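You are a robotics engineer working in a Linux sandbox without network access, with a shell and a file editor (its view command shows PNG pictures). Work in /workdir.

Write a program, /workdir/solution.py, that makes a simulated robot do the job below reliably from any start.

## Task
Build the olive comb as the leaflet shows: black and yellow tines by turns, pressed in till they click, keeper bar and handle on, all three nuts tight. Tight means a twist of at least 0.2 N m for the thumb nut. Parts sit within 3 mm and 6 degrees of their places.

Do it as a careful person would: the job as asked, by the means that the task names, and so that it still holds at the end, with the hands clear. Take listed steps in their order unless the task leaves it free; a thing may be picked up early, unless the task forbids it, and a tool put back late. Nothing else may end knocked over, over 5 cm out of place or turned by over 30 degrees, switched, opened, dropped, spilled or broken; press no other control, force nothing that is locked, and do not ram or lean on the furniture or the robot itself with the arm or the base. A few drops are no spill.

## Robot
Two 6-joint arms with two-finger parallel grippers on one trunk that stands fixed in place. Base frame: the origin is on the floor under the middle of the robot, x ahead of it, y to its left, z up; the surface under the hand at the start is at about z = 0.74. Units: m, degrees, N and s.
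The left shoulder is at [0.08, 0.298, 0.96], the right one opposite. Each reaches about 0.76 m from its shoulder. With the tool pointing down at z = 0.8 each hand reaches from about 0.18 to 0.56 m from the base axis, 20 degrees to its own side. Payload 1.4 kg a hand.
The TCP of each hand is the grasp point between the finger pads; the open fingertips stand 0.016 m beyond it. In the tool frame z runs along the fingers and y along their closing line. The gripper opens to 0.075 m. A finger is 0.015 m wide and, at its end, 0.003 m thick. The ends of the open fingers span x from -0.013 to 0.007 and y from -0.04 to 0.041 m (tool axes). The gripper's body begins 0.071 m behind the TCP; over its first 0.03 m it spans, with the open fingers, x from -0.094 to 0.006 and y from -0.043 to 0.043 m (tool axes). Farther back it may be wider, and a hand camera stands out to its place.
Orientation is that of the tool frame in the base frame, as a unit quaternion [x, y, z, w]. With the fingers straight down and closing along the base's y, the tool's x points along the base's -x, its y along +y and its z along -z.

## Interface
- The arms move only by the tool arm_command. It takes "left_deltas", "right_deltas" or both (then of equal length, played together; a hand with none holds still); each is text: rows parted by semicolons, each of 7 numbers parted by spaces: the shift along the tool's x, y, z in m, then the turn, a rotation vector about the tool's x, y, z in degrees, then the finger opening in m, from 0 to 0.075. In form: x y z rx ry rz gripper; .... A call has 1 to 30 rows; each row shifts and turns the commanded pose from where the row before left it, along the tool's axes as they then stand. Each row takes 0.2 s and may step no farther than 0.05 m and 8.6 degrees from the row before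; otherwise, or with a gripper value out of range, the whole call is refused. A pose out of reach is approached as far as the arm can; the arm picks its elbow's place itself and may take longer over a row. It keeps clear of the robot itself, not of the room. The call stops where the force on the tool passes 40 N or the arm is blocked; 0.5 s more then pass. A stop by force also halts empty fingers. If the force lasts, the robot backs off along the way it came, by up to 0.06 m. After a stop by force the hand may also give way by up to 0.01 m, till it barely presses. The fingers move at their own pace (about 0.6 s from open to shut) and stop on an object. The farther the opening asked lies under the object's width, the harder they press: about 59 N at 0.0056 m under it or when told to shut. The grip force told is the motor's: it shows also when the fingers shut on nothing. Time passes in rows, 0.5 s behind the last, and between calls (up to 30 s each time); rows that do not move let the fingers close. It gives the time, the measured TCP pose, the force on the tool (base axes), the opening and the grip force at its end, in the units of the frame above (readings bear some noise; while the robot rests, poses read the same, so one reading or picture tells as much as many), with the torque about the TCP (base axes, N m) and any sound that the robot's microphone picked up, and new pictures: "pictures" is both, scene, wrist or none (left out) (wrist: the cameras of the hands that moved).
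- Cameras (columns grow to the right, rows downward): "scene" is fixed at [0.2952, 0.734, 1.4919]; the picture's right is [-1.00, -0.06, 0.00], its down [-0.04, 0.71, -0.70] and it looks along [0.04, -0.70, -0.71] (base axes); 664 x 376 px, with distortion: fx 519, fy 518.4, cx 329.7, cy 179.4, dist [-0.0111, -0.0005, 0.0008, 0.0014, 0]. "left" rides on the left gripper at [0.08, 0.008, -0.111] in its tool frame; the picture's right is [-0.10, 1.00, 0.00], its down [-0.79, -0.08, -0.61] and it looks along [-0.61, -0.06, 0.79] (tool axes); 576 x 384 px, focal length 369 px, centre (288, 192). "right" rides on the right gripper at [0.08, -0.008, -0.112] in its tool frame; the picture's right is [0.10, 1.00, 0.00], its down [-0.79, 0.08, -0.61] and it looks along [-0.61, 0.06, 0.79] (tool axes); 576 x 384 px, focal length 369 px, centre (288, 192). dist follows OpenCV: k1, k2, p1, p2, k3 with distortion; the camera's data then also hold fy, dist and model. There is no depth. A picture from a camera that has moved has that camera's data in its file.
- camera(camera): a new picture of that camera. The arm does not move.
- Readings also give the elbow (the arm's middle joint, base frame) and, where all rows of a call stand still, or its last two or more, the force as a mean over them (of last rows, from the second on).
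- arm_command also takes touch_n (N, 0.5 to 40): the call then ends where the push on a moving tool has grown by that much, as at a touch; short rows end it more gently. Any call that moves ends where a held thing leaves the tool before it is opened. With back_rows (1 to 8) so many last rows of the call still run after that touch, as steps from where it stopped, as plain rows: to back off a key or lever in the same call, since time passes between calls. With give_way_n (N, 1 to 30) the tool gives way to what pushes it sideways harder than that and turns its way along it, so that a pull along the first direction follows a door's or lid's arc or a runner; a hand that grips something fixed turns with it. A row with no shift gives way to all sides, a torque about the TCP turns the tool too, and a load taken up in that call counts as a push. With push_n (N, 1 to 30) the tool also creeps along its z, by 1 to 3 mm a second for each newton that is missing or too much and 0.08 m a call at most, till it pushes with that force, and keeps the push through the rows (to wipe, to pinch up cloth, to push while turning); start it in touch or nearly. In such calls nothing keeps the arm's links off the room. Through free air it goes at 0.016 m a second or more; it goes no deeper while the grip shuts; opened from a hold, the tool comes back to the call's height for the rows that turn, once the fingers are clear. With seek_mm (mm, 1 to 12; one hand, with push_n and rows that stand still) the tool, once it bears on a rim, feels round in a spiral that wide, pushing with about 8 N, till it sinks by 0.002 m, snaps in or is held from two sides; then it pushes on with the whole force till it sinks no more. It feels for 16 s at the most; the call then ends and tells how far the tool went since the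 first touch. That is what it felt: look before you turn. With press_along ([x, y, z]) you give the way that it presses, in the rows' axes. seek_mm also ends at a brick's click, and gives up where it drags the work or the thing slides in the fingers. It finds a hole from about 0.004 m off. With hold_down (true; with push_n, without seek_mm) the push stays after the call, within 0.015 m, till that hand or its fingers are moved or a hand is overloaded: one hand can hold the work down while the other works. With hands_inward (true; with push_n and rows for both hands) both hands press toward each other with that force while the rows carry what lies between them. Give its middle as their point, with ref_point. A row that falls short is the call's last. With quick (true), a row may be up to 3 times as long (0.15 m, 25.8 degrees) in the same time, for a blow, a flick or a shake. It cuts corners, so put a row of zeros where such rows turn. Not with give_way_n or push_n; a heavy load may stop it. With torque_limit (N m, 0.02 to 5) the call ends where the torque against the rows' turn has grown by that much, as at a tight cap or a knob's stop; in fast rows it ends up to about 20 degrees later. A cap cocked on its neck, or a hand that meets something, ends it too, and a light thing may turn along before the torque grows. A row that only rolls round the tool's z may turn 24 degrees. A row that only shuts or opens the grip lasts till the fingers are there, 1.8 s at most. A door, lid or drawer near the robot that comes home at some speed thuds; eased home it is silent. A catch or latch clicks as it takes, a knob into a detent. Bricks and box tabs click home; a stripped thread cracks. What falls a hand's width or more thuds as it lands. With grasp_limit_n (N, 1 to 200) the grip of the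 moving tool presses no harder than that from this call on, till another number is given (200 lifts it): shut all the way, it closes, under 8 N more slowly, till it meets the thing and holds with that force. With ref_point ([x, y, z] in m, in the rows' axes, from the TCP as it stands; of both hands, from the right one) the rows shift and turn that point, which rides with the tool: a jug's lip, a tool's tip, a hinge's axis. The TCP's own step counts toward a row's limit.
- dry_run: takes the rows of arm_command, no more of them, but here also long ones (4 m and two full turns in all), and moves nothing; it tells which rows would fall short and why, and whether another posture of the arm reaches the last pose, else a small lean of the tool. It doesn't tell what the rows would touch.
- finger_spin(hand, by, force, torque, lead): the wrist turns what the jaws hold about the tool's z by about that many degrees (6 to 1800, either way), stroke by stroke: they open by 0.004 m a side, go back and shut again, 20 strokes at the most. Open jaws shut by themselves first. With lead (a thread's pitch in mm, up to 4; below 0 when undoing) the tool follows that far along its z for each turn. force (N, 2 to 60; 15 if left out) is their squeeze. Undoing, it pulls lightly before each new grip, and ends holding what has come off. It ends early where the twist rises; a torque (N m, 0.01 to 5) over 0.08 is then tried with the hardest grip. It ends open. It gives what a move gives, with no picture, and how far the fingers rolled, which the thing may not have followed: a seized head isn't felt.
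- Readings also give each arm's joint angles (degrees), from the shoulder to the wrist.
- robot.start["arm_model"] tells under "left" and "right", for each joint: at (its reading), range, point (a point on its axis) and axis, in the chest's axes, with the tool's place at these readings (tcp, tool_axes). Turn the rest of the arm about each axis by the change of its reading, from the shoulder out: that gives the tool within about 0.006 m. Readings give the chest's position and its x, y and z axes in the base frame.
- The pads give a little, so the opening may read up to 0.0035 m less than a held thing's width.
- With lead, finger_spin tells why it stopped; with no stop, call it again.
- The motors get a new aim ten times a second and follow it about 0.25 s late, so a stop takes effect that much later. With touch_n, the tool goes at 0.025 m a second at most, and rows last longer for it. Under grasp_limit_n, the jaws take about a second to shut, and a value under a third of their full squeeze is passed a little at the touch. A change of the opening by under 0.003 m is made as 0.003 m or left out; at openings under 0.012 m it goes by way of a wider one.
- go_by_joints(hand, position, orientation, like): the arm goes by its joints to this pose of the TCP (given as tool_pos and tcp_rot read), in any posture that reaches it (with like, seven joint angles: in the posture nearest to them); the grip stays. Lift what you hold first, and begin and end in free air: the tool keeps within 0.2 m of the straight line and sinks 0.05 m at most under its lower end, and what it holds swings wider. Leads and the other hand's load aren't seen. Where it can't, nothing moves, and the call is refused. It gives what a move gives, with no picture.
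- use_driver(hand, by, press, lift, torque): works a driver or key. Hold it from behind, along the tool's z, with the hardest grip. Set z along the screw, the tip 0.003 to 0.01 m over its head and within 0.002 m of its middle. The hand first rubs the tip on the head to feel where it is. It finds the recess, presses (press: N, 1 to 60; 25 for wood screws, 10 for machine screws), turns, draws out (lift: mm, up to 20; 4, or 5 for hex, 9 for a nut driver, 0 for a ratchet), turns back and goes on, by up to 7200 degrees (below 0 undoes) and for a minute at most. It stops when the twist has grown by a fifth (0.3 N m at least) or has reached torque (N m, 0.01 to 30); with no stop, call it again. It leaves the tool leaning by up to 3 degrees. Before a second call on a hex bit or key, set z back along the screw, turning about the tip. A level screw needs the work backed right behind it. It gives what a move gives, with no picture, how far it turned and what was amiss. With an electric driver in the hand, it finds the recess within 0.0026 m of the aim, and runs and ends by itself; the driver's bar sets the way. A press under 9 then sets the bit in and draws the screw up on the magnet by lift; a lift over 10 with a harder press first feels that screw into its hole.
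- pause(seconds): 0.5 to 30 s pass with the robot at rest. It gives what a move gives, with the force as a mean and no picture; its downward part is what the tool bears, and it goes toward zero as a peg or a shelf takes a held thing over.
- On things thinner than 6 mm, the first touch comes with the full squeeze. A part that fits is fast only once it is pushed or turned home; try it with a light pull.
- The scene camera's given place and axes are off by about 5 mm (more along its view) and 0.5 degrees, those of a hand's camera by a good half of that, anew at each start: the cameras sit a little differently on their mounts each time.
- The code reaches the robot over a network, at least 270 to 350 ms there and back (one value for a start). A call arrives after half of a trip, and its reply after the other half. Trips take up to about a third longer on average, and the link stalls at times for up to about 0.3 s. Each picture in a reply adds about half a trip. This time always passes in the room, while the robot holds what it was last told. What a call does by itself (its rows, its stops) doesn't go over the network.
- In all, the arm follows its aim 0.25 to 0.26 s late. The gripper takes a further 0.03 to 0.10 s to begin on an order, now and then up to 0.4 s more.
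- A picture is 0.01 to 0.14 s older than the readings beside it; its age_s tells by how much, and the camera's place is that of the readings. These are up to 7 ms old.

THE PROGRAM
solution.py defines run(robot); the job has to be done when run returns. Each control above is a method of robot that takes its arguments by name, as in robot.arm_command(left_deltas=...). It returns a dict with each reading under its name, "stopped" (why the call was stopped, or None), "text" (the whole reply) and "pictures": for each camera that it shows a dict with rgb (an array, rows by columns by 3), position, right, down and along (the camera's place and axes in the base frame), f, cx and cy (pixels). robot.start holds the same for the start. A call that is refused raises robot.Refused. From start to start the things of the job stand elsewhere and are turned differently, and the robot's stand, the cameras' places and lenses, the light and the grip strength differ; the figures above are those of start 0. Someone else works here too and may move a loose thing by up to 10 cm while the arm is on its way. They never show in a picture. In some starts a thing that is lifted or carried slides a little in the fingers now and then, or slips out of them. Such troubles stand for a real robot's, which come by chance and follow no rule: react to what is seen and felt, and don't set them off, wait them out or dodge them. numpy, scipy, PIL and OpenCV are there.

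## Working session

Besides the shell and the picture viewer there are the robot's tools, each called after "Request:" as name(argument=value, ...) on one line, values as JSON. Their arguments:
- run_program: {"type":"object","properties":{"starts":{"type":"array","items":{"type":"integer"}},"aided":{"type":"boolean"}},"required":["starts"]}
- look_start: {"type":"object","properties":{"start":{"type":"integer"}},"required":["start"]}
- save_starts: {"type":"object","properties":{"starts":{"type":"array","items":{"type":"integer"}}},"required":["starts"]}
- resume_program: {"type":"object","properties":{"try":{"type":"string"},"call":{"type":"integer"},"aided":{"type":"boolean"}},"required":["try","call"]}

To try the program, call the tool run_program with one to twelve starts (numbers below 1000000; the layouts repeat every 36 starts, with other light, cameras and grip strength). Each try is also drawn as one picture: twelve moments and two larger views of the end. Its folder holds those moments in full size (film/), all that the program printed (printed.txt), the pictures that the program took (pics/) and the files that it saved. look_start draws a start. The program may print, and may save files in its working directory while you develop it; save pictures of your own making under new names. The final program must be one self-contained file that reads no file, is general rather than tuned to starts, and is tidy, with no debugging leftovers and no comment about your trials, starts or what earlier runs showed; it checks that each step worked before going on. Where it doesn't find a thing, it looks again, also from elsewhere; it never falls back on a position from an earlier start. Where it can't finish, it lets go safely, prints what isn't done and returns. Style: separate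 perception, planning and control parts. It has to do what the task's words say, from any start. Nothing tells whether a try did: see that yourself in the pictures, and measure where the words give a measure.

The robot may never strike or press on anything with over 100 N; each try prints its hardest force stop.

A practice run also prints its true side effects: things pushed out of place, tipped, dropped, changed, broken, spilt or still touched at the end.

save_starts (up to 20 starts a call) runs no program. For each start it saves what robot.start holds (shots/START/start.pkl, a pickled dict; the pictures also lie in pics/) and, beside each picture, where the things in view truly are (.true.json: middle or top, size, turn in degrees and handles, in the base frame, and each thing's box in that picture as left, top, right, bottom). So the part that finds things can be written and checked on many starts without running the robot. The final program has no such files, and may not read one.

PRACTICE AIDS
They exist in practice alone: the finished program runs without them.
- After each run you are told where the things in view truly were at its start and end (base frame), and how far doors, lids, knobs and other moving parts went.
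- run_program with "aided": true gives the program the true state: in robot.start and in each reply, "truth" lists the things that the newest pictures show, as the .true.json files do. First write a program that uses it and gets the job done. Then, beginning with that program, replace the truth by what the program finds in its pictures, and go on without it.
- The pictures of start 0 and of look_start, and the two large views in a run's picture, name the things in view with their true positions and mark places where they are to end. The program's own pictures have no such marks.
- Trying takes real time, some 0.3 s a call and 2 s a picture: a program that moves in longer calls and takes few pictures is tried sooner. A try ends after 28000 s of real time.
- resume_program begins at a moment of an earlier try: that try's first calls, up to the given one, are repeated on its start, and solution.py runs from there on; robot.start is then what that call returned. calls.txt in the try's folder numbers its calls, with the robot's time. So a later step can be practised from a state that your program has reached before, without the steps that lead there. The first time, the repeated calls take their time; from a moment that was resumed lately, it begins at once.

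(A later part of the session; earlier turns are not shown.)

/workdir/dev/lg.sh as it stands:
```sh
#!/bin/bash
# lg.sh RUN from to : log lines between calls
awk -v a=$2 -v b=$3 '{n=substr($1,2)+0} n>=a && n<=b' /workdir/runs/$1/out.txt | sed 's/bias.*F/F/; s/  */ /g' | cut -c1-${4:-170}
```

```bash
cd /workdir; cat src/d_planning.py; cat dev/aimerr.py; cat dev/x4.py; cat dev/x9.py
```

```text
# =============================================================================================
# Planning: reach, room and paths
# =============================================================================================

OPEN = 75 * MM
TRAVEL_Z = TABLE_Z + 130 * MM   # only the leaflet stands higher
LIFT = 20 * MM                  # a way between things begins and ends straight up by this much
PLINTH = np.array([0.182, 0.43, 0.867])     # the upper front corners of what the arms stand on
BULK = np.array([[-17, 0, -9], [-38, 0, -73], [80, 0, -115]]) * MM      # fingers, body, camera
OFF_PLINTH = np.array([44, 73, 23]) * MM
OFF_SHOULDER = np.array([150, 150, 110]) * MM
WRIST = [(3, -2, -8, 52), (3, 73, -75, 38),                 # balls: link, x, z and radius (mm)
         (6, -46, -160, 37), (6, -70, -75, 55), (6, 80, -125, 24)]
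SCANT, AMPLE = 4 * MM, 26 * MM  # reserves of reach; a stretched arm strays from its readings
DETOURS = np.array(sorted(grid(range(-120, 121, 3), range(-30, 31, 2)),
                          key=lambda detour: np.hypot(detour[0], 8 * detour[1]))) * [MM, DEG]


def bearing(side, point):
    """The heading from an arm's base to a point."""
    return np.arctan2(point[1] - ARM_BASE[side][1, 3], point[0] - ARM_BASE[side][0, 3])


def nearer_side(point):
    return min(SIDES, key=lambda side: length(point[:2] - ARM_BASE[side][:2, 3]))


def body_room(side, joints):
    """How much nearer to the robot's own body the hand may come in these postures."""
    spots = apply(ARM_BASE[side] @ link_frames(joints)[-1], BULK)
    return np.minimum(length((abs(spots) - PLINTH).clip(0)) - OFF_PLINTH,
                      length(spots[..., :2] - ARM_BASE[side][:2, 3]) - OFF_SHOULDER).min(-1)


def wrist_room(world, tools):
    """How far apart, seen from above, the robot takes its wrists to be at each side's tool poses."""
    def balls(side):
        frames = ARM_BASE[side] @ link_frames(world.joints_for(side, tools[side])[0])
        return [(frames[link][..., :2, :] @ [x * MM, 0, z * MM, 1], radius * MM)
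                for link, x, z, radius in WRIST]

    return np.min([length(middle - other) - radius - other_radius
                   for (middle, radius), (other, other_radius) in grid(*map(balls, SIDES))], 0)


def effort(world, side, tools, reserve):
    """How awkward tool poses are for an arm; infinite within a reserve of its limits."""
    joints, spare = map(np.array, world.joints_for(side, tools))
    near = (spare > 0) & (tools[..., 0, 3] < 0.42)
    spare[near] = np.minimum(spare[near], 2 * body_room(side, joints[near]))
    to_stops = np.minimum(joints - JOINT_LOW, JOINT_HIGH - joints).min(-1)
    possible = (spare > reserve) & (to_stops / DEG > np.minimum(reserve / MM, 6))
    cost = (5 * ramp(spare, 45 * MM, 0)**2 + 0.3 * (joints[..., 4] / (30 * DEG))**2
            + 0.2 * (joints[..., 5] / (60 * DEG))**2)
    for mishap in world.mishaps:
        cost = cost + 3 * np.exp(-(((tools - mishap) * [1.5, 1.5, 1.5, 25])**2).sum((-1, -2)))
    return np.where(possible, cost, np.inf)


def in_reach(world, side, tools, reserve):
    return np.isfinite(effort(world, side, tools, reserve))


def obstacles(world, without=()):
    """Points on all the things but these."""
    return np.vstack([apply(world.pose(name), SHAPES[name].cloud) for name in world.things()
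                      if name not in without] + [np.zeros((1, 3))])


def room(shape, frame, points, enough=15 * MM):
    """How far a shape at this pose keeps from these points, up to what is enough."""
    local = apply(inverse(frame), points)
    near = (local > shape.corners.min(0) - enough) & (local < shape.corners.max(0) + enough)
    return shape.distance(local[near.all(1)]).min(initial=enough)


def is_clear(world, side, tools, margin=12 * MM):
    """Whether a hand and its load keep away from all other things at all these tool poses."""
    bodies = [(world.shape(name), world.relative(name, side)) for name in world.family(side)]
    points = obstacles(world, world.family(side))
    return all(room(shape, tool @ place, points, margin) >= margin
               for tool in tools for shape, place in bodies)


def raised(world, side, tool, height):
    """The tool pose lifted till hand and load are above a height, and drawn in or tilted by as
    little as brings it within reach."""
    bulk = np.vstack([apply(world.relative(name, side), world.shape(name).corners)
                      for name in world.family(side)])
    height = max(height, apply(tool, bulk)[:, 2].min())
    inward = unit((ARM_BASE[side] - tool)[:3, 3] * [1, 1, 0])
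    for drawn, tilt in (DETOURS[:1].T, DETOURS.T):
        tools = np.tile(tool, (len(drawn), 1, 1))
        tilts = Rotation.from_rotvec(np.outer(tilt, np.cross(inward, [0, 0, 1])))
        tools[:, :3, :3] = tilts.as_matrix() @ tool[:3, :3]
        tools[:, :3, 3] += np.outer(drawn, inward)
        tools[:, 2, 3] = height - (tools[:, 2, :3] @ bulk.T).min(1)
        possible = in_reach(world, side, tools, 0.8 * SCANT)
        if possible.any():
            break
    return tools[possible.argmax()]


def straight_path(world, side, start, goal):
    """The joint readings along a straight way, without those at its start."""
    way = max(length(goal[:3, 3] - start[:3, 3]),
              0.15 * length(rotation_vector(inverse(start) @ goal)))
    shares = np.linspace(0, 1, int(way / (4 * MM)) + 2)[1:]
    return world.joints_for(side, between(start, goal, shares))[0]


def travel_path(world, side, goal, least):
    """The joint readings along three legs: up, across at the lowest clear height, and down."""
    def climb(tool, height):
        top = raised(world, side, tool, height)[2, 3] - tool[2, 3]
        top = max(top, 0 if is_clear(world, side, [tool]) else LIFT)
        return [raised(world, side, shift(z=z) @ tool, 0) for z in np.linspace(0, top, 8)]

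    for height in np.arange(least, TRAVEL_Z + 70 * MM, 20 * MM):
        up, down = climb(world.pose(side), height), climb(goal, height)[::-1]
        ends = world.joints_for(side, np.array([up[-1], down[0]]))[0]
        count = int(abs(ends[1] - ends[0]).max() / (3 * DEG)) + 3
        across = [raised(world, side, world.arm_frames(side, joints)[-1], height)
                  for joints in np.linspace(*ends, count)]
        if is_clear(world, side, across, np.interp(count, [5, 12], [12 * MM, 24 * MM])):
            break
    return [world.joints_for(side, np.array(leg))[0].clip(JOINT_LOW, JOINT_HIGH)
            for leg in (up[1:], across, [*down[:-1], goal])]


def paced(path, stride):
    """Postures along a path, at most a stride of the tool apart, easing in and out."""
    tools = np.array([link_frames(joints)[-1] for joints in path])
    steps = inverse(tools[:-1]) @ tools[1:]
    passed = np.r_[0, np.cumsum(np.maximum(length(steps[:, :3, 3]),
                                           0.3 * length(rotation_vector(steps))) + 1e-9)]
    for count in itertools.count(1):
        rank = np.arange(count)
        strides = stride * np.minimum(1, np.minimum(0.3 * (rank + 1), 0.1 * (count - rank)**1.5))
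        if strides.sum() >= passed[-1]:
            marks = np.cumsum(strides) * passed[-1] / strides.sum()
            return np.transpose([np.interp(marks, passed, column) for column in path.T])


def viewpoint(world, side, point, distance, roll=0.0):
    """A tool pose from which the hand's camera sees a point past the fingers, or None."""
    for farther, lean in itertools.product((0, 0.05, 0.1, 0.16, 0.24), (0, 12, -12, 24, 36, -24)):
        sight = CAMERA_MOUNT[side] @ shift(*(unit(np.array([0, -0.3, 1])) * (distance + farther)))
        tool = (shift(*point) @ leaning(bearing(side, point) + roll, lean * DEG)
                @ shift(*-sight[:3, 3]))
        if (tool[2, 3] > TRAVEL_Z + 20 * MM and in_reach(world, side, tool, 36 * MM)
                and is_clear(world, side, [tool], 30 * MM)):
            return raised(world, side, tool, TRAVEL_Z)
    return None


def stand_off(world, side, tool, back, aside=0.0):
    """A clear tool pose short of this one, from which the camera sees where the tool will go."""
    towards_base = np.sign((ARM_BASE[side][:3, 3] - tool[:3, 3]) @ tool[:3, 1])
    for distance in np.arange(back, 0.2, 15 * MM):
        off = raised(world, side, tool @ shift(y=aside * towards_base, z=-distance), 0)
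        if is_clear(world, side, [off]):
            break
    return off


def parking(side):
    outward = np.sign(ARM_BASE[side][1, 3])
    return shift(0.2, outward * 0.5, 1.0) @ leaning(outward * 55 * DEG, 0)
import sys; sys.path.insert(0,'/workdir/dev')
from rp import *
R=Run(sys.argv[1]);h=sys.argv[2]
a=Arms.__new__(Arms);w=a.world=R.world(R.P[5])
kind={int(l.split()[0][1:]):l.split()[2] for l in open(R.d+'/out.txt') if l.split()[2:3] in(['travel'],['glide'])}
for i in range(int(sys.argv[3]),min(int(sys.argv[4]),len(R.L)-1)):
    n,k,r=R.L[i]
    if r.get('stopped'): print(i,'STOP')
    if h+'_deltas' not in k or kind.get(i)not in sys.argv[5:]: continue
    a.take_readings(r); aim=R.L[i+1][2]['aim_before'][h]
    A=ARM_BASE[h]@link_frames(aim)[-1];M=ARM_BASE[h]@link_frames(w.joints[h])[-1]
    f=lambda v,p=1:' '.join('%5.*f'%(p,x) for x in v)
    print(i,kind.get(i,'')[:1],f(M[:3,3]/MM,0),'|',f((w.joints[h]-aim)/DEG),'|',f((M-A)[:3,3]/MM,0),'|',f(rotation_vector(M@inverse(A))/DEG),'| elbow %.0f'%(w.joints[h][2]/DEG))
def main(job, rec, label):
    w, a = job.world, job.arms
    if not label:
        job.look_round(); listed_last(job, rec); rec.snap('surveyed')
    try:
        while job.steps:
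            rec.snap(job.steps[0].name)
            job.persist(job.steps[0]); job.steps.pop(0)
        print('done')
    except Trouble as t: print('GAVE UP', t); say('GAVE UP', t)
    job.withdraw()
_sc = stroke_costs; LEAN = [None]
def stroke_costs(*a):
    c = _sc(*a)
    if LEAN[0] is not None:
        leans = np.arccos((-GRIPS[NUTS[0]].tools[:, 0, 2, 2]).clip(-1, 1)) / DEG
        c = c + (100 * abs(leans - LEAN[0]))[:, None, None]
    return c
def wring(self, force, rows, way=1):
    self.aim()
    start = max(np.arange(0, self.span - WRING + DEG, 15 * DEG), key=lambda angle: abs((turn(z=-angle - 5 * DEG) @ self.hold)[0, 1]))
    if way < 0: start += WRING
    self.roll(0, start)
    self.arms.set_fingers(self.side, NUT_WIDTH + 2 * MM)
    if force:
        self.hold = shift(z=-4 * MM) @ self.hold
        self.bear([start] * 4, force * EASING_IN)
    n, h = true_angle(self)
    self.grip(FULL_GRIP)
    self.bear(start + way * WRING * ramp(np.arange(rows + 3), -1, rows - 1), force)
    twist = self.arms.twist(self.side, self.nut[:3, 3]); F = self.arms.reply[self.side + '_contact_force']
    self.bear([self.angle() - way * DEG] * 3, np.linspace(force, 0, 3))
    self.release(4, start); n2, h2 = true_angle(self)
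    self.world.place[self.step.name] = self.step.seat
    say('EXP', force, rows, way, round(np.arccos(min(1, -self.hold[2, 2])) / DEG), round(np.arctan2(*(turn(z=-start) @ self.hold)[1::-1, 1]) / DEG), '%.0f %.0f' % ((n2 - n + 180) % 360 - 180, h2 - h), twist, F)
    return (n2 - n + 180) % 360 - 180
COMBOS = [(0, 6, 8), (30, 25, 8), (10, 6, 8), (48, 25, 8), (0, 25, 0), (30, 6, 8), (10, 25, 8), (30, 25, 16), (30, 25, 0), (20, 25, 8)]
def main(job, rec, label):
    w, a = job.world, job.arms
    if not label:
        job.look_round(); listed_last(job, rec); rec.snap('surveyed'); job.steps = job.steps[11:]
    try:
        while job.steps:
            rec.snap(job.steps[0].name); last = job.steps[0]
            job.persist(job.steps[0]); job.steps.pop(0)
        r = job.runners[last]; rec.snap('tight')
        n = sum(float(l.split(' nut ')[2].split()[0]) for l in _OUT if 'WRUNG ' + last.name in l)
        k = int(abs(rec.start['left_tool_pos'][0]) * 1e4) % 2 * 5
        with r.steadied():
            for lean, rows, force in COMBOS[k:k + 5] if np.isfinite(n) else []:
                LEAN[0] = 0
                for _ in range(9):
                    if n > 10: n += wring(r, 16, 15, -1)
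                LEAN[0] = lean; say('COMBO', lean, rows, force, 'from %.0f' % n)
                for _ in range(4): n += wring(r, force, rows)
        print('done')
    except Trouble as t: print('GAVE UP', t); say('GAVE UP', t)
    job.withdraw()
```

```bash
cd /workdir; cat src/e_grips.py
```

```text
# =============================================================================================
# Planning: grips
# =============================================================================================

TAKING, LEAVING = 16 * MM, 9 * MM       # how much wider than a thing the fingers open


@dataclass(frozen=True, eq=False)
class Step:
    """A part and its seat in the head's frame."""
    name: str
    seat: np.ndarray
    rise: float         # how far above the seat it begins to engage
    enough: float       # nearer to the seat than this, it has found its way


class Grips:
    """The ways to hold a thing: tool poses in its frame, for each grip and each turn about its z
    that leaves the thing alike."""

    def __init__(self, shape, turns, grips):
        grips = [(tool, width, *rest) for tool, width, *rest in grips
                 if room(hand_shape(round((width + LEAVING) / MM)), tool, shape.cloud) > 2 * MM]
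        self.turns = np.array([turn(z=2 * np.pi * i / turns) for i in range(turns)])
        tools, self.widths, self.costs, self.for_fitting = map(np.array, zip(*grips))
        self.tools = self.turns @ tools[:, None]


def grips_at(points, width, depth, headings, leans, best_lean=0, cost=0.0, for_fitting=True):
    """Grips whose pads meet the thing beside a point, `depth` beyond the TCP (mm, degrees).

    Those that lean much serve only to fetch a thing from afar, and not to fit it.
    """
    return [(shift(*np.array(point) * MM) @ leaning(heading * DEG, lean * DEG)
             @ shift(z=-depth * MM), width * MM, cost + ((lean - best_lean) / 40)**2,
             for_fitting and lean - best_lean < 25)
            for point, heading, lean in grid(points, headings, leans)]


def tine_grips(height):
    """Grips for a tine that stands, and for one that has fallen."""
    fallen = [(0, 0, 32)]
    return (grips_at([(0, 0, height)], 9.4, 3, [0], (6, 14, 22, 30, 38, 46), 22)
            + grips_at(fallen, 9.4, 14.5, [0], (56, 125, 138), 90, 2)
            + grips_at(fallen, 9.4, 12.5, [0], (70, 90, 110), 90, 2)
            + grips_at(fallen, 9.4, 14.5, [0], (-42, -55), -60, 3)
            + grips_at(fallen, 9.4, 12.5, [0], (-70, -90), -90, 2))


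LEANS = (-10, 0, 10, 20, 30, 40, 48)
BLOCKS = [(143, 0, 21), (-143, 0, 21)]
GRIPS = {name: Grips(SHAPES[name], turns, grips) for name, turns, grips in [
    ("head", 1, grips_at([(0, -73, 10)], 32, 10.5, (90, -90), LEANS)
     + grips_at([(0, -80, 12.5)], 32, 13, [90], [53], cost=1)
     + grips_at(BLOCKS, 25, 10.5, (0, 180), LEANS, cost=6)
     + grips_at(BLOCKS, 31, 10.5, (90, -90), LEANS, cost=2)
     + grips_at([(0, 0, 18.5)], 18.2, 11.5, (0, 180), (-10, 0, 10, 20, 30))),
    ("bar", 2, grips_at([(0, 0, 6.5)], 24, 11.5, [0], (-6, 0, 6, 12))
     + grips_at([(0, 0, 6.5)], 24, 14, [0], (24, 36, 46))
     + grips_at([(-60, 0, 6.5), (60, 0, 6.5)], 24, 11.5, [0], (-10, 0, 10), 0, 4, False)
     + grips_at([(-120, 0, 6.5), (120, 0, 6.5)], 24, 11.5, [0], (-10, 0, 10), 0, 8, False)),
    ("handle", 1, grips_at([(0, 22, 13)], 26, 7, [90], (-10, 0, 10))
     + grips_at([(0, 22, 13)], 26, 7, [-90], (10, 20, 30), 15)
     + grips_at([(0, 22, 13), (0, -5, 13)], 26, 7, (90, -90), (-30, -20, *LEANS), 0, 0, False)),
    *[(name, 24, grips_at([(0, 0, 11.5)], 27, 9.5, [0], LEANS, 10)
       + grips_at([(0, 0, 12.5)], 27, 13, [0], [53], 10)) for name in NUTS],
    *[(name, 24, tine_grips(40 if colour == YELLOW else 56)) for name, colour in TINES.items()]]}
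GRIPS["post"] = Grips(SHAPES[NUTS[0]], 12,     # the fingertips are just over the bar, at a stud
                      grips_at([(4, 0, 9)], 27, 16, [0], (15, 32, 46, 58), 45))


def crowding(name, place, points, wider):
    """What the nearness of points and table costs each way to hold a thing: [grip, turn]."""
    grips = GRIPS[name]
    points = points[length(points - place[:3, 3]) < 0.35]
    clear = np.zeros(grips.tools.shape[:2])
    for grip, tools in enumerate(place @ grips.tools):
        hand = hand_shape(round(grips.widths[grip] / MM), round(wider / MM))
        over_table = apply(tools, hand.corners)[..., 2].min(1) > TABLE_Z
        for index in np.flatnonzero(over_table & (abs(tools[:, 2, 1]) < 0.3)):
            clear[grip, index] = room(hand, tools[index], points)
    return np.where(clear > 2 * MM, 3 * ramp(clear, 10 * MM, 0)**2, np.inf)


def hold_costs(world, name, places, crowded, reserve, rise=0.0):
    """What it costs to hold a thing at these places and above them: [place, side, grip, turn]."""
    grips = GRIPS[name]
    costs = np.full((len(places), len(SIDES), *crowded.shape), np.inf, np.float32)
    free = np.isfinite(crowded) & (grips.for_fitting[:, None] | (rise == 0))
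    tools = places[:, None] @ grips.tools[free]
    own = (crowded + grips.costs[:, None] / 2)[free]
    for index, side in enumerate(SIDES):
        costs[:, index, free] = own + np.max([effort(world, side, shift(z=z) @ tools, reserve)
                                              for z in {0.0, rise}], 0)
    return costs


def costs_at(world, name, place, wider, rise=0.0, reserve=SCANT):
    """What it costs to hold a thing at one place among the other things: [side, grip, turn]."""
    crowded = crowding(name, place, obstacles(moved(world, name, place), [name]), wider)
    return hold_costs(world, name, place[None], crowded, reserve, rise)[0]


def taking_costs(world, name, reserve=SCANT):
    """What it costs to take a thing from where it is."""
    rise = LIFT * (world.parent[name] == "rack")
    return costs_at(world, name, world.pose(name), TAKING, rise, reserve)


def cheapest(costs):
    """The index of the least cost, or None if all are infinite."""
    return np.unravel_index(costs.argmin(), costs.shape) if np.isfinite(costs).any() else None


def plan_grip(world, name, target, rise=0.0):
    """The (side, grip, turn) with which to take a thing that is to go to a target, or None."""
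    leaving = costs_at(world, name, target, LEAVING, rise).min(-1, keepdims=True)
    return cheapest(taking_costs(world, name) + leaving)


def can_take(world, name, reserve=SCANT):
    return bool(cheapest(taking_costs(world, name, reserve)))


STROKES = {8: 0.0, 6: 0.7, 4: 2.0}      # a stroke's length in turns of a nut's grips, and its cost
TURNING_HAND = np.array([point for point in grid(*[range(-120, 121, 15)] * 2, range(15, 240, 15))
                         if np.hypot(*point[:2]) <= min(30 + point[2], 120)]) * MM


def stroke_costs(world, nuts, holding, posts, reserve):
    """From the costs of holding a nut at these places, those of turning it clockwise while the
    other hand is at its post: [place, side, grip, turn, stroke].

    Short of its end, a stroke has to pass a hold with the fingertips over the part under the nut.
    """
    tools = GRIPS[NUTS[0]].tools
    apart = np.stack([wrist_room(world, {side: nuts[:, None, None] @ tools,
                                         OTHER[side]: posts[:, index, None, None]})
                      for index, side in enumerate(SIDES)], 1)
    holding = (holding + 25 * (1 + tools[..., 2, 2])    # a leaning hand feels less
               + np.where(apart > 8 * MM + reserve / 2, 4 * ramp(apart, 50 * MM, 0)**2, np.inf))
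    crosswise = np.where(abs(tools[..., 0, 1]) > 0.7, 0, np.inf)
    return np.stack([cost + np.max([np.roll(holding, i, -1) for i in range(count + 1)], 0)
                     + np.min([np.roll(crosswise, i, -1) for i in range(count - 1)], 0)
                     for count, cost in STROKES.items()], -1)


def best_posts(world, seat, places, reserve, without=()):
    """How the other hand best holds an end of the head at these places, while a nut is turned on
    a seat: costs and tool poses, [place, side that turns]. Each hand keeps to its own side."""
    head, costs, tools = world.pose("head"), [], []
    without = {*without, *(name for name in NUTS if world.parent[name] == "head")}
    points = np.vstack([obstacles(world, without), apply(head @ seat, TURNING_HAND)])
    for stud in BAR_STUDS:
        end = shift(stud.x, stud.y, stud.seat)
        leftward = places[:, 1, :3] @ unit((end - seat)[:3, 3] * [1, 1, 0])
        crowded = crowding("post", head @ end, points, TAKING)
        costs.append(np.where(np.outer(leftward, [1, -1])[..., None, None] > 0.35,
                              hold_costs(world, "post", places @ end, crowded, reserve), np.inf))
        tools.append(end @ GRIPS["post"].tools)
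    tools = np.reshape(tools, (-1, 4, 4))
    costs = np.stack(costs, 2).reshape(len(places), len(SIDES), len(tools))[:, ::-1]
    return costs.min(-1), places[:, None] @ tools[costs.argmin(-1)]


def turning_costs(world, step, posts):
    """What it costs to turn a nut with the head where it is: [side, grip, turn, stroke]."""
    nut = world.pose("head") @ step.seat
    holding = costs_at(world, step.name, nut, LEAVING)
    return stroke_costs(world, nut[None], holding[None], posts[None], SCANT)[0]


def plan_post(world, step):
    """The side that is to turn a nut, and the other hand's post; or None."""
    (costs,), (posts,) = best_posts(world, step.seat, world.pose("head")[None], SCANT)
    choice = cheapest(costs + turning_costs(world, step, posts).min((1, 2, 3)))
    return choice and (SIDES[choice[0]], posts[choice])


def plan_stroke(world, step, side, post):
    """The first hold and the angle of a stroke that turns a nut, or None."""
    choice = cheapest(turning_costs(world, step, np.array([post, post]))[SIDES.index(side)])
    return choice and (GRIPS[step.name].tools[choice[:2]], list(STROKES)[choice[2]] * 15 * DEG)


# =============================================================================================
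# Planning: places on the table
# =============================================================================================

FINGER_ROOM = 25 * MM
SETTING_DOWN = 7 * MM           # by which the head may miss its place


def moved(world, name, place, parent=None):
    """The world as it will be with a thing in another place."""
    then = world.fork()
    then.put(name, place, parent=parent)
    return then


def foreseen(world, station, steps):
    """The world as it will be with the head at a station and these steps done."""
    then = moved(world, "head", station)
    for step in steps:
        then.put(step.name, step.seat, parent="head")
    return then


def footprint(name, place=np.eye(4)):
    return thinned(apply(place, SHAPES[name].cloud) * [1, 1, 0], 12 * MM)


def outline(world, name):
    """The footprint of a thing with all that is on it, in its frame."""
    return np.vstack([footprint(part, world.relative(part, name))
                      for part in world.family(name) if part in (name, "handle")])


def gaps(world, names, places, points):
    """How far, seen from above, points keep from these things at each of their places."""
    under = [footprint(name, world.pose(name)) for name in names if name in world.place]
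    tree = cKDTree(np.vstack(under + [np.zeros((1, 3))])[:, :2])
    return tree.query(apply(places, points)[..., :2], distance_upper_bound=0.08)[0].min(-1)


def overhang(world, places, points):
    """How far points reach beyond what is known to be table, at each of their places."""
    spots = apply(places, points)[..., :2]
    return np.maximum(world.table[0] - spots, spots - world.table[1]).max((-1, -2))


def table_places(world, name, spacing, yaws):
    """Places all over the table at which a thing would be well supported."""
    xs, ys = (np.arange(low, high, spacing) for low, high in zip(*world.table))
    places = on_table(*np.transpose(grid(xs, ys, yaws))) @ LYING[name]
    return places[overhang(world, places, 0.9 * footprint(name)) < 0]


def station_costs(world, places, steps, reserve):
    """The places at which the head could stand for these steps, and what each of them costs."""
    here = world.pose("head")
    later = foreseen(world, here, steps)

    def elsewhere():
        return (places != here).any((1, 2))

    costs = (4.0 * elsewhere() + 3 * length(places[:, :2, 3] - here[:2, 3])
             + 0.5 * abs(wrap(yaw_of(places) - yaw_of(here))))
    points = outline(later, "head")
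    if later.parent["handle"] == "head":        # without its nut, it tips over the table's edge
        beyond = overhang(world, places, HANDLE_SEAT[None, :3, 3])
        costs += np.where(beyond < 15 * MM, 12 * ramp(beyond, -15 * MM, 15 * MM), np.inf)
    for name, least, enough in (("rack", 12 * MM, 40 * MM), ("leaflet", 20 * MM, 70 * MM)):
        gap = gaps(world, [name], places, points)
        costs += np.where(gap > least, 2 * ramp(gap, enough, least), np.inf)
    places, costs = places[np.isfinite(costs)], costs[np.isfinite(costs)]
    costs += 3 * ramp(overhang(world, places, np.zeros((1, 3))), -70 * MM, -15 * MM)**2
    for name in world.loose_parts():
        in_the_way = gaps(world, [name], places, points) < FINGER_ROOM
        costs[in_the_way] += 1.5 if can_take(world, name) else np.inf

    def reserves():
        return reserve + SETTING_DOWN * elsewhere()[:, None]

    def off_head(then):
        return set(SHAPES) - set(then.family("head"))

    def holding(name, seat, then, rise):
        crowded = crowding(name, here @ seat, obstacles(then, off_head(then) | {name}), LEAVING)
        return hold_costs(world, name, places @ seat, crowded, reserves(), rise)

    def steadying(seat):
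        return best_posts(later, seat, places, reserves(), off_head(later))

    for seat in (step.seat for step in steps if step.name in NUTS):
        costs += steadying(seat)[0].min(1) / 4
    for index in sorted(range(len(steps)), key=lambda i: GRIPS[steps[i].name].tools.size):
        step = steps[index]
        best = np.argsort(costs)[:min(np.isfinite(costs).sum(),
                                      2000000 // GRIPS[step.name].tools.size)]
        places, costs = places[best], costs[best]
        then = foreseen(world, here, steps[:index])
        held = holding(step.name, step.seat, then, step.rise)
        if step.name in NUTS:
            post_costs, posts = steadying(step.seat)
            held = (stroke_costs(world, places @ step.seat, held, posts, reserve).min(-1)
                    + post_costs[..., None, None] / 4)
        if world.parent[step.name] == "rack":
            held = (held + taking_costs(world, step.name, reserve).min(-1, keepdims=True)) / 3
        costs = costs + held.min((1, 2, 3))
    moving = (holding("head", np.eye(4), world, 0.0) + taking_costs(world, "head")).min((1, 2, 3))
    costs = costs + elsewhere() * np.minimum(moving / 2, 6)
    return places[np.isfinite(costs)], costs[np.isfinite(costs)]


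def stations(world, steps):
    """Places for the head, each with the first steps that it is good for; the best come first."""
    places = np.concatenate([world.pose("head")[None],
                             table_places(world, "head", 20 * MM, np.arange(0, 360, 10) * DEG)])
    breaks = [i for i, step in enumerate(steps) if step.name in ("bar", "handle") and i > 0]
    counts = sorted({len(steps), *breaks}, reverse=True)
    for reserve, count in dict.fromkeys(grid((AMPLE, SCANT), counts) + grid((AMPLE, SCANT), [1])):
        good, costs = station_costs(world, places, steps[:count], reserve)
        for index in np.argsort(costs)[[i for i in (0, 1, 3, 8, 20, 50) if i < len(costs)]]:
            yield good[index], steps[:count]


def halts(world, then, name, onward):
    """Free places to which a thing can go now, and from which it can go on later.

    `then` is the later world, and `onward` what each side and grip will cost at the far end.
    """
    yaws = [0] if name in NUTS else np.arange(0, 360, 20) * DEG
    places = table_places(world, name, 25 * MM, yaws)
    others = set(SHAPES) - set(world.family(name))
    points = SHAPES[name].cloud[::5] if name in TINES else outline(world, name)
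    gap = np.min([gaps(state, others, places, points) for state in (world, then)], 0)
    places, gap = places[gap > FINGER_ROOM], gap[gap > FINGER_ROOM]
    alone = crowding(name, on_table(0, 0, 0) @ LYING[name], np.zeros((1, 3)), TAKING)
    there = hold_costs(world, name, places, alone, AMPLE).min(-1)
    taken = taking_costs(world, name).min(-1)
    costs = ((there + taken).min((1, 2)) + (there + onward).min((1, 2))
             + 2 * ramp(gap, 80 * MM, 0) + length(places[:, :3, 3] - world.pose(name)[:3, 3]))
    for _ in range(12):
        if not np.isfinite(costs).any():
            break
        place = places[costs.argmin()]
        costs[length(places[:, :3, 3] - place[:3, 3]) < 40 * MM] += 1
        later = costs_at(then, name, place, TAKING).min(-1) + onward
        if cheapest(later) and plan_grip(world, name, place):
            yield place


def touches(name, way):
    """The ways to slide a thing: where to touch, from under its middle, the hold and the opening.

    The fingertips go behind it. A nut may lie too far off for that, but is light enough to go
    along under the flat of a finger. A hand on its side can lean more, and so it reaches farther.
    """
    if name in NUTS:
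        return [(shift(z=SHAPES[name].corners[:, 2].max()),
                 leaning(0, 76 * DEG) @ turn(z=roll * np.pi / 2)
                 @ shift(2 * MM, roll * (OPEN / 2 + 4 * MM), -8 * MM), OPEN) for roll in (1, -1)]
    return [(shift(*(-way * behind * MM), 7 * MM),
             leaning(0, lean * DEG) @ turn(z=roll * np.pi / 2) @ shift(z=-16 * MM),
             0 if roll else 40 * MM)
            for lean, roll in grid((0, 20, -20), [0]) + grid((30, 40, 48), (1, -1))
            for behind in (26, 36, 48, 60, 72)]


def plan_slide(world, name, reserve=SCANT):
    """The side, hold, opening and shift that slide a thing to where it can be gripped, or None."""
    place, others = world.pose(name), set(SHAPES) - {name}
    side, around = nearer_side(place[:3, 3]), obstacles(world, [name])
    way = unit(np.array([0.45, ARM_BASE[side][1, 3]]) - place[:2, 3])
    far = next((far for far in np.arange(20, 150, 25) * MM
                if can_take(moved(world, name, shift(*(way * far)) @ place), name, reserve)), None)
    if far is None:
        return None
    slide = shift(*(way * (far + 20 * MM)))
    passed = between(place, slide @ place, np.linspace(0.3, 1, 6))
    if gaps(world, others, passed, footprint(name)).min() < 8 * MM:
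        return None
    for aside, (touch, hold, opening) in grid((0, 12, -12, 25, -25), touches(name, way)):
        tool = shift(*place[:3, 3]) @ touch @ turn(z=bearing(side, place[:3, 3]) + aside * DEG) @ hold
        tools, hand = between(tool, slide @ tool, (0, 0.5, 1)), hand_shape(round(opening / MM))
        if (in_reach(world, side, tools, reserve).all()
                and all(room(hand, tool, around) > 8 * MM for tool in tools)
                and (name in NUTS or room(hand, tool, obstacles(world, others)) > 5 * MM)):
            return side, inverse(place) @ tool, opening, slide
    return None


def plan_clearing(world, name):
    """The (thing, place) move that lets a hand get at a thing behind it, or None."""
    def gets_at(then):
        return can_take(then, name) or plan_slide(then, name)

    for other in [*world.loose_parts(), "head"]:
        if other != name and gets_at(moved(world, other, np.eye(4))):
            for place in halts(world, world, other, 0.0):
                if gets_at(moved(world, other, place)):
                    return other, place
    return None


def plan_arrangement(world, steps):
    """The (thing, place) moves that bring the first steps within reach, and how many of them."""
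    for station, served in stations(world, steps):
        moves = moves_for(world.fork(), station, served)
        if moves is not None:
            return moves, len(served)
    raise Trouble(f"the {steps[0].name} cannot be brought to its place")


def fitting_costs(world, step):
    """What it costs each side and grip to fit a part; with an ample reserve, if any of them can."""
    for reserve in (AMPLE, SCANT):
        costs = costs_at(world, step.name, world.pose("head") @ step.seat, LEAVING, step.rise, reserve)
        if cheapest(costs) and step.name not in TINES:      # a tine cannot change hands
            break
    return costs.min(-1)


def moves_for(world, station, steps):
    """The moves that take the head to a station and have the parts at hand there, or None."""
    moves, names = [], [step.name for step in steps]
    for name in dict.fromkeys([names[0], *world.loose_parts()]):
        index = names.index(name) if name in names else len(names)
        then, onward = foreseen(world, station, steps[:index]), 0.0
        if name in names:
            onward = fitting_costs(then, steps[index])
            if not cheapest(onward) or (name in NUTS and not plan_post(then, steps[index])):
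                return None
        if world.parent[name] == "head":
            continue
        clear = gaps(then, then.family("head"), world.pose(name), SHAPES[name].cloud) > 15 * MM
        at_hand = {reserve: clear and (name not in names or cheapest(
            taking_costs(then, name, reserve).min(-1) + onward)) for reserve in (SCANT, AMPLE)}
        if at_hand[SCANT if name in TINES else AMPLE]:
            continue
        halt = next(halts(world, then, name, onward), None)
        if halt is not None:
            moves.append((name, halt))
            world.put(name, halt)
        elif not at_hand[SCANT]:
            return None
    if (station == world.pose("head")).all():
        return moves
    if not plan_grip(world, "head", station):
        onward = costs_at(world, "head", station, LEAVING).min(-1)
        moves.append(("head", next(halts(world, world, "head", onward), None)))
        if moves[-1][1] is None:
            return None
    return moves + [("head", station)]


def leaflet_steps(world):
    """The parts in the leaflet's order. Of like parts, the one nearest the head comes first."""
    def nearest_first(names):
        return sorted(names, key=lambda name: length(world.relative(name, "head")[:3, 3]))

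    def onto(name, stud):
        seat = shift(stud.x, stud.y, stud.seat) @ turn(z=stud.heading)
        return Step(name, seat, stud.top - stud.seat, 10 * MM)

    tines = [Step(name, shift(x, 0, SOCKET_TOP), TINE_PEG, 6.5 * MM)
             for colour, sockets in ((YELLOW, SOCKET_X[1::2]), (BLACK, SOCKET_X[::2]))
             for name, x in zip(nearest_first(t for t in TINES if TINES[t] == colour), sockets)]
    first, second, last = nearest_first(NUTS)
    return [*tines,
            Step("bar", BAR_SEAT, SOCKET_TOP + TINE_HEIGHT[BLACK] - BAR_SEAT[2, 3], 9 * MM),
            onto(first, BAR_STUDS[0]), onto(second, BAR_STUDS[1]),
            Step("handle", HANDLE_SEAT, HANDLE_STUD.top - 7 * MM, 5.5 * MM),
            onto(last, HANDLE_STUD)]
```

```bash
cd /workdir; cat dev/rec.py; cat build.py; cat dev/rp.py; sed -n 315,375p src/c_perception.py
```

```text
# ---------------- dev only
import pickle, time as _time, traceback, base64, zlib
np.set_printoptions(precision=2, suppress=True, linewidth=200)
_OUT = []
import sys as _sys, types as _types
_m = _sys.modules['solx'] = _types.ModuleType('solx')
for _c in (Lead, Step): _c.__module__ = 'solx'; setattr(_m, _c.__name__, _c)
_REC = None
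def say(*a):
    _OUT.append('[%d %.0f] ' % (len(_REC.log) - 1, _REC.t) + ' '.join(('%.2f' % x) if isinstance(x, float) else str(x) for x in a))
class Rec:
    def __init__(s, robot):
        global _REC
        _REC = s
        s.robot = robot; s.start = robot.start; s.Refused = robot.Refused; s.log = [('start', {}, robot.start)]; s.t = robot.start.get('time', 0); s.snaps = {}; s.job = None; s.t0 = _time.time()
    def __getattr__(s, name):
        def f(**kw):
            r = getattr(s.robot, name)(**kw)
            k = dict(r); s.t = r.get('time', s.t)
            if r.get('pictures'):
                k['pictures'] = {c: {**p, 'rgb': None} for c, p in r['pictures'].items()}
                if s.job: k['world'] = zlib.compress(pickle.dumps(s.job.world.__dict__), 1)
            if s.job: k['aim_before'] = dict(s.job.arms.aim)
            k['real'] = _time.time() - s.t0
            s.log.append((name, kw, k))
            extra = [l for l in r['text'].split('\n') if 'out of reach' in l or not l.startswith(('time', 'left', 'right', 'chest', 'stops so', 'stopped'))]
            if name != 'camera' and (extra or r.get('stopped')): say('  TEXT', r.get('stopped') or '', '|'.join(extra)[:300])
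            return r
        return f
    def snap(s, label):
        j = s.job
        s.snaps[label] = (len(s.log) - 1 + SNAP_BASE * (s.start['time'] > 0), zlib.compress(pickle.dumps((j.world.__dict__, {k: v for k, v in j.arms.__dict__.items() if k not in ('robot', 'world', 'reply')}, {k: v for k, v in j.__dict__.items() if k not in ('arms', 'world', 'lookout', 'hands', 'start', 'runners')}, {k: v for k, v in j.hands.__dict__.items() if k not in ('arms', 'world', 'lookout')})), 1))
        say('SNAP', label); say('  stretch', *[j.world.errors[h][STRETCH] / DEG for h in SIDES])
    def save(s):
        say('real time', _time.time() - s.t0, 'cpu', _time.process_time(), 'pictures', sum(len(r.get('pictures') or ()) for _, _, r in s.log))
        pickle.dump(s.log, open('log.pkl', 'wb')); pickle.dump(s.snaps, open('snaps.pkl', 'wb')); open('out.txt', 'w').write('\n'.join(_OUT) + '\n')
_fitted = fitted
_M = []
def fitted(*a, **k):
    t, m = _fitted(*a, **k); _M.append('%d/%d' % (m.shown, m.expected)); return t, m
def _seeing(f):
    def g(world, view, name, *a, **k):
        before = world.place[name]; _M.clear()
        tool = world.pose(view.camera)
        ok = f(world, view, name, *a, **k); d = inverse(before) @ world.place[name]
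        say('  ' + f.__name__, view.camera, name, ok, *_M, (d[:3, 3] / MM).round(1), (rotation_vector(d) / DEG).round(1), 'arm', ((world.pose(view.camera) - tool)[:3, 3] / MM).round(1))
        return ok
    return g
track, recognise = _seeing(track), _seeing(recognise)
def _moving(f):
    def g(self, side, goal, *a, **k):
        r = f(self, side, goal, *a, **k)
        say('   ', f.__name__, side[0], (goal[:3, 3] / MM).round(), 'lean %d' % round(np.arccos(min(1, -goal[2, 2])) / DEG), 'miss', (self.miss(side, goal) / MM).round(1), 'bias', (self.lead[side].terms[:, 0] / DEG).round(1), self.lead[side].terms[:, 1].round(1), 'F', self.reply[side + '_contact_force'], 'gap %.1f' % (self.world.gap[side] / MM))
        return r
    return g
Arms.travel, Arms.glide = _moving(Arms.travel), _moving(Arms.glide)
def _short(x):
    if isinstance(x, np.ndarray): return '(%.3f %.3f %d)' % (x[0, 3], x[1, 3], yaw_of(x) / DEG) if x.shape == (4, 4) else str(x.round(3)) if x.size < 7 else 'arr%d' % len(x)
    if isinstance(x, Step): return x.name
    if isinstance(x, View): return 'v'
    if isinstance(x, (tuple, list)): return '(' + ' '.join(map(_short, x)) + ')'
    return '%.4f' % x if isinstance(x, float) else str(x)[:30]
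def _traced(f):
    def g(self, *a, **k):
        say('>', f.__name__, *map(_short, a))
        r = f(self, *a, **k)
        if r is not None: say('<', f.__name__, _short(r))
        return r
    return g
for _c, _names in ((Hands, 'take insert set_down let_go move put_back slide'), (NutRunner, 'wring run_down'), (Lookout, 'survey find_again find sits review'), (Arms, 'press twist')):
    for _n in _names.split():
        if hasattr(_c, _n): setattr(_c, _n, _traced(getattr(_c, _n)))
_aim = NutRunner.aim
def _aim2(self):
    try: _aim(self)
    finally:
        o = OTHER[self.side]; say('  POST', o, (self.arms.miss(o, self.post) / MM).round(1), self.arms.reply[o + '_contact_force'], 'room %d' % (wrist_room(self.world, {h: self.world.pose(h) for h in SIDES}) / MM))
NutRunner.aim = _aim2
def true_angle(self):
    T = self.arms.reply.get('truth') or []
    H = [t for t in T if t['name'] == 'comb head']; N = [t for t in T if 'nut' in t['name'] and length(np.array(t['centre']) - self.nut[:3, 3]) < .045 and t['centre'][2] > .76]
    return ((H[0]['yaw'] - N[0]['yaw']) % 360 if H and N else np.nan), (H[0]['yaw'] if H else np.nan)
_wring = NutRunner.wring
def _wring2(self, *a):
    n, h = true_angle(self); r = _wring(self, *a); n2, h2 = true_angle(self)
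    say('WRUNG', self.step.name, 'lean %d' % round(np.arccos(min(1, -self.hold[2, 2])) / DEG), 'nut %.0f head %.0f' % ((n2 - n + 180) % 360 - 180, h2 - h), 'W', r, 'at %.0f' % n2); return r
NutRunner.wring = _wring2
def listed_last(job, rec):
    cs = [t['centre'] for t in rec.start.get('truth') or [] if 'nut' in t['name']]
    if cs:
        ks = [i for i, s in enumerate(job.steps) if s.name in NUTS]; names = [job.steps[i].name for i in ks]
        far = [min(length(job.world.pose(n)[:3, 3] - c) for c in cs) for n in names]
        if np.argmax(far) == 2: names[1:] = names[:0:-1]
        for i, n in zip(ks, names): s = job.steps[i]; job.steps[i] = Step(n, s.seat, s.rise, s.enough)
_hos = height_over_seat
def height_over_seat(world, view, name, seat):
    _M.clear(); h = _hos(world, view, name, seat); say('  HEIGHT', name, h and float(h / MM), *_M, truth(name[:3], world.pose(name)[:3, 3])); return h
_pa = plan_arrangement
def plan_arrangement(world, steps):
    t = _time.process_time(); m = _pa(world, steps); say('  PLAN', _short(m[::-1]), 'cpu', _time.process_time() - t); return m
_do = Job.do
def _do2(self, step):
    try: return _do(self, step)
    except Trouble as t:
        say('TROUBLE', t, [f.name for f in traceback.extract_tb(t.__traceback__) if f.name != 'g'][2:]); _REC.snap('trouble%d' % (len(_REC.log) - 1)); raise
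Job.do = _do2
def truth(name, near=None):
    for _, _, r in _REC.log[::-1]:
        if r.get('pictures'):
            ts = [t for t in r.get('truth') or [] if name in t['name']]
            if near is not None: ts = sorted(ts, key=lambda t: length(np.array(t['centre']) - near))[:1]
            return [(t['centre'], t['yaw'], t['tilt']) for t in ts]
def run(robot):
    rec = Rec(robot)
    try:
        resumed = robot.start.get('time', 1) > 0
        if resumed:
            first = robot.start if 'left_tool_pos' in robot.start else robot.pause(seconds=0.5)
            rec.start = {**first, 'pictures': {'scene': dict(right=[1, 0, 0], down=[0, 1, 0], along=[0, 0, 1], position=[0, 0, 0])}}
        job = rec.job = Job(rec)
        if SNAP and resumed:
            w, a, j, h = pickle.loads(zlib.decompress(base64.b64decode(SNAP)))
            job.world.__dict__.update(w); job.arms.__dict__.update(a); job.__dict__.update(j); job.hands.__dict__.update(h)
        main(job, rec, SNAP_LABEL if resumed else None)
    except Exception:
        say(traceback.format_exc()); print(_OUT[-1][-200:])
    finally:
        rec.save()
# build.py [final | devmain [run snaplabel]]
import glob,sys,pickle,zlib,base64
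s=''.join(open(f).read() for f in sorted(glob.glob('/workdir/src/*.py'))).rstrip()+'\n'
open('/workdir/dev/sol.py','w').write(s)
if len(sys.argv)>1:
    if sys.argv[1]!='final':
        snap=label=None;n=0
        if len(sys.argv)>2:
            label=sys.argv[3];n,b=pickle.load(open(glob.glob(f'/workdir/runs/{sys.argv[2]}/snaps.pkl')[0],'rb'))[label];snap=base64.b64encode(b).decode();print('resume at call',n)
        s+=open('/workdir/dev/rec.py').read()+open(f'/workdir/dev/{sys.argv[1]}.py').read()+f'\nSNAP_LABEL={label!r}\nSNAP={snap!r}\nSNAP_BASE={n}\n'
    compile(s,'s','exec')
    open('/workdir/solution.py','w').write(s)
import pickle,glob,zlib,sys,os,numpy as np,cv2,json
sys.path.insert(0,'/workdir');sys.path.insert(0,'/workdir/dev')
from mont import mont
from sol import *
import sol as S
from viz import overlay
np.set_printoptions(precision=2,suppress=True,linewidth=200)
class U(pickle.Unpickler):
    def find_class(s,m,n): return getattr(S,n) if m in('solution','__main__','solx') else super().find_class(m,n)
def loads(b):
    import io;return U(io.BytesIO(b)).load()
def upgraded(d):
    w=World.__new__(World);w.__dict__.update(d)
    if len(w.errors['left'])==27:
        n=World(dict(right=[1,0,0],down=[0,1,0],along=[0,0,1],position=[0,0,0]))
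        idx=np.concatenate([np.delete(b,np.arange(12,18)) if k in SIDES else b for k,b in n.block.items()])
        n.covariance[np.ix_(idx,idx)]=w.covariance;w.covariance=n.covariance;w.block=n.block
        w.errors={s:np.insert(e,12,np.zeros(6)) for s,e in w.errors.items()}
    return w
class Run:
    def __init__(s,run):
        s.d=sorted(glob.glob(f'/workdir/runs/{run}*'))[0] if not os.path.isdir(f'/workdir/runs/{run}') else f'/workdir/runs/{run}';s.L=pickle.load(open(s.d+'/log.pkl','rb'))
        s.P=[i for i,(n,k,r) in enumerate(s.L) if r.get('pictures')]
    def pic(s,i,c=None):
        r=s.L[i][2];c=c or list(r['pictures'])[0];p=dict(r['pictures'][c])
        if p['rgb'] is None: p['rgb']=cv2.imread(sorted(glob.glob(f'{s.d}/pics/*_{c}.png'),key=lambda f:int(os.path.basename(f).split('_')[0]))[-sum(1 for k in s.P if k>=i and c in s.L[k][2]['pictures'])])[...,::-1]
        return c,p
    def bgr(s,i,c=None):
        a=np.ascontiguousarray(s.pic(i,c)[1]['rgb'][...,::-1]).copy();cv2.putText(a,str(i),(3,22),0,.7,(255,255,0),2);return a
    def world(s,i):
        w=upgraded(loads(zlib.decompress(s.L[i][2]['world'])));s.read(w,i);return w
    def read(s,w,i):
        a=Arms.__new__(Arms);a.world=w
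        while 'left_tool_pos' not in s.L[i][2]: i-=1
        a.take_readings(s.L[i][2])
    def view(s,i,w=None,c=None):
        w=w or s.world(i);c,p=s.pic(i,c);v=View(c,p)
        if c in SIDES: v.hide_fingers(w.mount[c],w.gap[c])
        v.classify(w.eye(c));return w,v
def show(ims,cols=2,s=1): mont(ims,'/workdir/v/a.png',cols,s)
if __name__=='__main__':
    R=Run(sys.argv[1]);print(R.P);show([R.bgr(int(i)) for i in sys.argv[4:]],int(sys.argv[2]),float(sys.argv[3]))
def snap(run,label):
    n,b=pickle.load(open(f'/workdir/runs/{run}/snaps.pkl','rb'))[label];w,a,j=loads(zlib.decompress(b))[:3];return upgraded(w),a,j
        return inverse(self.pose(frame)) @ self.pose(name)

    def shape(self, name):
        return hand_shape(round(self.gap[name] / MM)) if name in SIDES else SHAPES[name]

    def eye(self, camera):
        return self.pose(camera) @ self.mount.get(camera, np.eye(4))

    # ---- arms

    def read_arm(self, side, joints, gap):
        """Take an arm's new reading; the farther it has moved, the less its local errors hold."""
        moved = joints - self.joints.get(side, joints)
        self.joints[side], self.gap[side] = joints, gap
        self.fade(side, LOCAL, 0.98 * np.exp(-length(moved) / 0.6), 0)
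        self.fade(side, STRETCH, np.exp(-abs(moved[2]) / 1.5), 0)
        self.fade(side, PLAY, np.exp(-abs(moved[0]) / (3 * BACKLASH)),
                  -BACKLASH * np.sign(moved[0]))

    def fade(self, side, part, keep, towards):
        block = self.block[side][part]
        self.errors[side][part] = keep * self.errors[side][part] + (1 - keep) * towards
        self.covariance[block] *= keep
        self.covariance[:, block] *= keep
        self.covariance[block, block] += (1 - keep**2) * ARM_SPREAD[part]**2

    def joint_errors(self, side, joints):
        out = self.errors[side][ZEROS] + self.errors[side][STRETCH] * stretch(joints)
        out[..., :1] += self.errors[side][PLAY]
        out[..., 1:3] += self.errors[side][SAG] * sag_loads(joints)
        return out

    def arm_frames(self, side, joints):
        """Where the links and the tool truly are when the joints read like this."""
        errors = self.errors[side]
        frames = link_frames(joints + self.joint_errors(side, joints))
        frames[-1] = frames[-1] @ nudge(errors[TOOL] + errors[LOCAL])
        return ARM_BASE[side] @ nudge(errors[BASE]) @ frames

    def joints_for(self, side, tools):
        """The readings at which the tool truly has these poses, and the reach left over."""
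        errors = self.errors[side]
        joints, spare = solve_joints(inverse(ARM_BASE[side] @ nudge(errors[BASE])) @ tools
                                     @ inverse(nudge(errors[TOOL] + errors[LOCAL])))
        return joints - self.joint_errors(side, joints - errors[ZEROS]), spare

    # ---- filtering

    def twists(self, name):
        """How a thing or hand moves in the room with each entry of the state (6 x n)."""
        if name is None:
            return np.zeros((6, len(self.covariance)))
        if name not in SIDES:
            out = self.twists(self.parent[name])
            out[:, self.block[name]] = frame_twists(self.pose(name))
            return out
        frames = self.arm_frames(name, self.joints[name])
        hinges, tool = joint_twists(frames), frame_twists(frames[-1])
        out = self.twists(None)
        out[:, self.block[name]] = np.hstack([
            frame_twists(ARM_BASE[name] @ shift(*self.errors[name][:3])), hinges,
```

```bash
cd /workdir; export OMP_NUM_THREADS=1; cp -r src src_v9; ls runs | tail -14; grep -h "TEXT" runs/046_start752/out.txt | grep -v "snap\|click" | cut -c1-420 | head -12; grep -h "TEXT" runs/04[3-6]*/out.txt | grep -i "reach" | cut -c1-330 | head -20
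```

```text
045_start393
045_start395
046_start724
046_start726
046_start727
046_start729
046_start732
046_start734
046_start735
046_start738
046_start743
046_start744
046_start752
046_start754
[478 1167]   TEXT stopped in row 3 (left hand): the torque grew by the amount asked; the commanded pose is now the measured one 
[791 1892]   TEXT stopped in row 7 (left hand): the torque grew by the amount asked; the commanded pose is now the measured one 
[859 2006]   TEXT  right hand out of reach, approached as far as the arm can: row 1 (row 1: the arm can't take that pose from this posture; short by 0.0 m and 3.0 degrees)
[859 2006]   TEXT  right hand out of reach, approached as far as the arm can: row 1 (row 1: the arm can't take that pose from this posture; short by 0.0 m and 3.0 degrees)
```

```bash
cd /workdir; export OMP_NUM_THREADS=1; sh dev/lg.sh 046_start752 850 868 230; python dev/aimerr.py 046_start752 right 780 880 travel glide | cut -c1-170
```

```text
[851 1995] > twist left [ 0.41 -0.09 0.78]
[851 1995] < twist 0.3534
[852 1996] > twist left [ 0.41 -0.09 0.78]
[852 1996] < twist 0.4224
[853 1998] > twist left [ 0.41 -0.09 0.78]
[853 1998] < twist 0.4206
[854 1999] > twist left [ 0.41 -0.09 0.78]
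[854 1999] < twist 0.4255
[855 2000] > twist left [ 0.41 -0.09 0.78]
[855 2000] < twist 0.5547
[856 2001] > twist left [ 0.41 -0.09 0.78]
[856 2001] < twist 0.5064
[858 2004] < wring 0.5064
[858 2004] WRUNG nut 2 lean 30 nut nan head 0 W 0.51 at nan
[859 2006] TEXT right hand out of reach, approached as far as the arm can: row 1 (row 1: the arm can't take that pose from this posture; short by 0.0 m and 3.0 degrees)
[859 2006] > sits left nut 2
[860 2012] travel r [ 200. -500. 1000.] lean 0 miss [ -9.2 5.1 -22.3] F [1.7, -1.9, 0.6] gap 36.5
[861 2016] travel l [351. -25. 916.] lean 24 miss [ 0.4 -1.5 1.3] F [1.9, -2.6, -1.0] gap 36.1
[862 2016] track left head True 228/269 228/271 [ 0.1 -0.3 -0. ] [-0. -0. -0.5] arm [-0.3 -0.1 0. ]
[862 2016] HEIGHT nut 2 0.21 35/35 [([0.62, -0.279, 0.789], 27.0, 0)]
[862 2016] < sits True
[862 2016] SNAP handle
[862 2016] stretch [-0. 0. 0. 0. -0. -0.] [ 0. 0. 0. -0. 0. -0.]
[862 2016] PLAN (2 ()) cpu 5.84
[862 2016] > take handle (1 2 0)
[863 2029] travel l [ 200. 500. 1000.] lean 0 miss [-5.3 -2.8 -1.3] F [1.7, 2.0, -0.6] gap 36.1
[864 2034] travel r [ 475. -453. 829.] lean 10 miss [ -8.3 10.8 -27. ] F [-0.3, 0.3, 1.0] gap 36.5
[865 2034] track right handle True 157/157 [ 0.2 -0. 0. ] [-0. 0. 0.1] arm [ 0.2 0.4 -0.7]
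[866 2037] travel r [ 485. -459. 793.] lean 10 miss [ -8.3 5.4 -18.8] F [-0.2, 0.5, 2.0] gap 42.5
[867 2037] track right handle True 172/179 [ 0. -0. -0.] [-0. 0. 0.] arm [0.3 0. 0.3]
[868 2040] glide r [ 485. -459. 793.] lean 10 miss [ -5.9 2.9 -12.2] F [-4.4, 2.5, -0.3] gap 42.5
791 STOP
860 t   190  -500   980 |  -0.9  -2.2   7.4  -5.5  -0.3   1.0 |    -9     4   -23 |  -0.5   0.1   0.1 | elbow 14
864 t   467  -445   803 |   0.1  -0.7   6.0  -5.8   0.2  -0.1 |    -8     4   -20 |   0.0  -0.4   0.0 | elbow -6
866 t   477  -459   776 |   0.1  -0.4   6.0  -5.8   0.1  -0.5 |    -9     5   -21 |   0.1  -0.2  -0.3 | elbow -8
868 g   480  -461   782 |   0.1   0.2   6.6  -6.4   0.1  -0.3 |   -11     6   -28 |   0.3   0.3  -0.1 | elbow -9
869 g   478  -461   780 |   0.1  -0.5   6.4  -6.0   0.3   0.0 |   -10     6   -22 |   0.2  -0.2   0.2 | elbow -9
870 g   479  -462   784 |   0.1  -0.1   6.7  -6.2   0.2   0.0 |   -12     6   -27 |   0.3   0.3   0.1 | elbow -9
871 g   479  -461   779 |   0.2  -0.5   6.4  -6.3  -0.1   0.0 |    -9     4   -22 |  -0.2  -0.4   0.2 | elbow -9
872 g   479  -462   782 |  -0.0   0.4   6.3  -5.9  -0.1   0.0 |   -12     5   -28 |   0.2   0.7   0.0 | elbow -9
873 t   480  -460   758 |  -0.0  -1.1   5.0  -4.1  -0.0  -0.1 |    -9     4   -11 |  -0.1  -0.3  -0.1 | elbow -8
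875 g   480  -460   757 |  -0.0  -1.5   5.2  -4.2  -0.1  -0.1 |    -9     3    -9 |  -0.2  -0.5  -0.1 | elbow -8
876 g   480  -461   757 |  -0.1  -1.5   4.5  -3.5  -0.0  -0.1 |    -8     2    -6 |  -0.2  -0.5  -0.2 | elbow -9
877 g   480  -460   757 |  -0.0  -1.8   4.9  -3.9  -0.0  -0.0 |    -7     3    -5 |  -0.3  -0.8  -0.0 | elbow -9
878 g   480  -462   757 |  -0.0  -2.1   4.9  -4.0   0.0   0.3 |    -7     2    -3 |  -0.5  -1.0   0.2 | elbow -9
879 g   480  -461   757 |  -0.1  -2.0   4.4  -3.5  -0.0   0.3 |    -6     1    -2 |  -0.5  -1.0   0.2 | elbow -9
```

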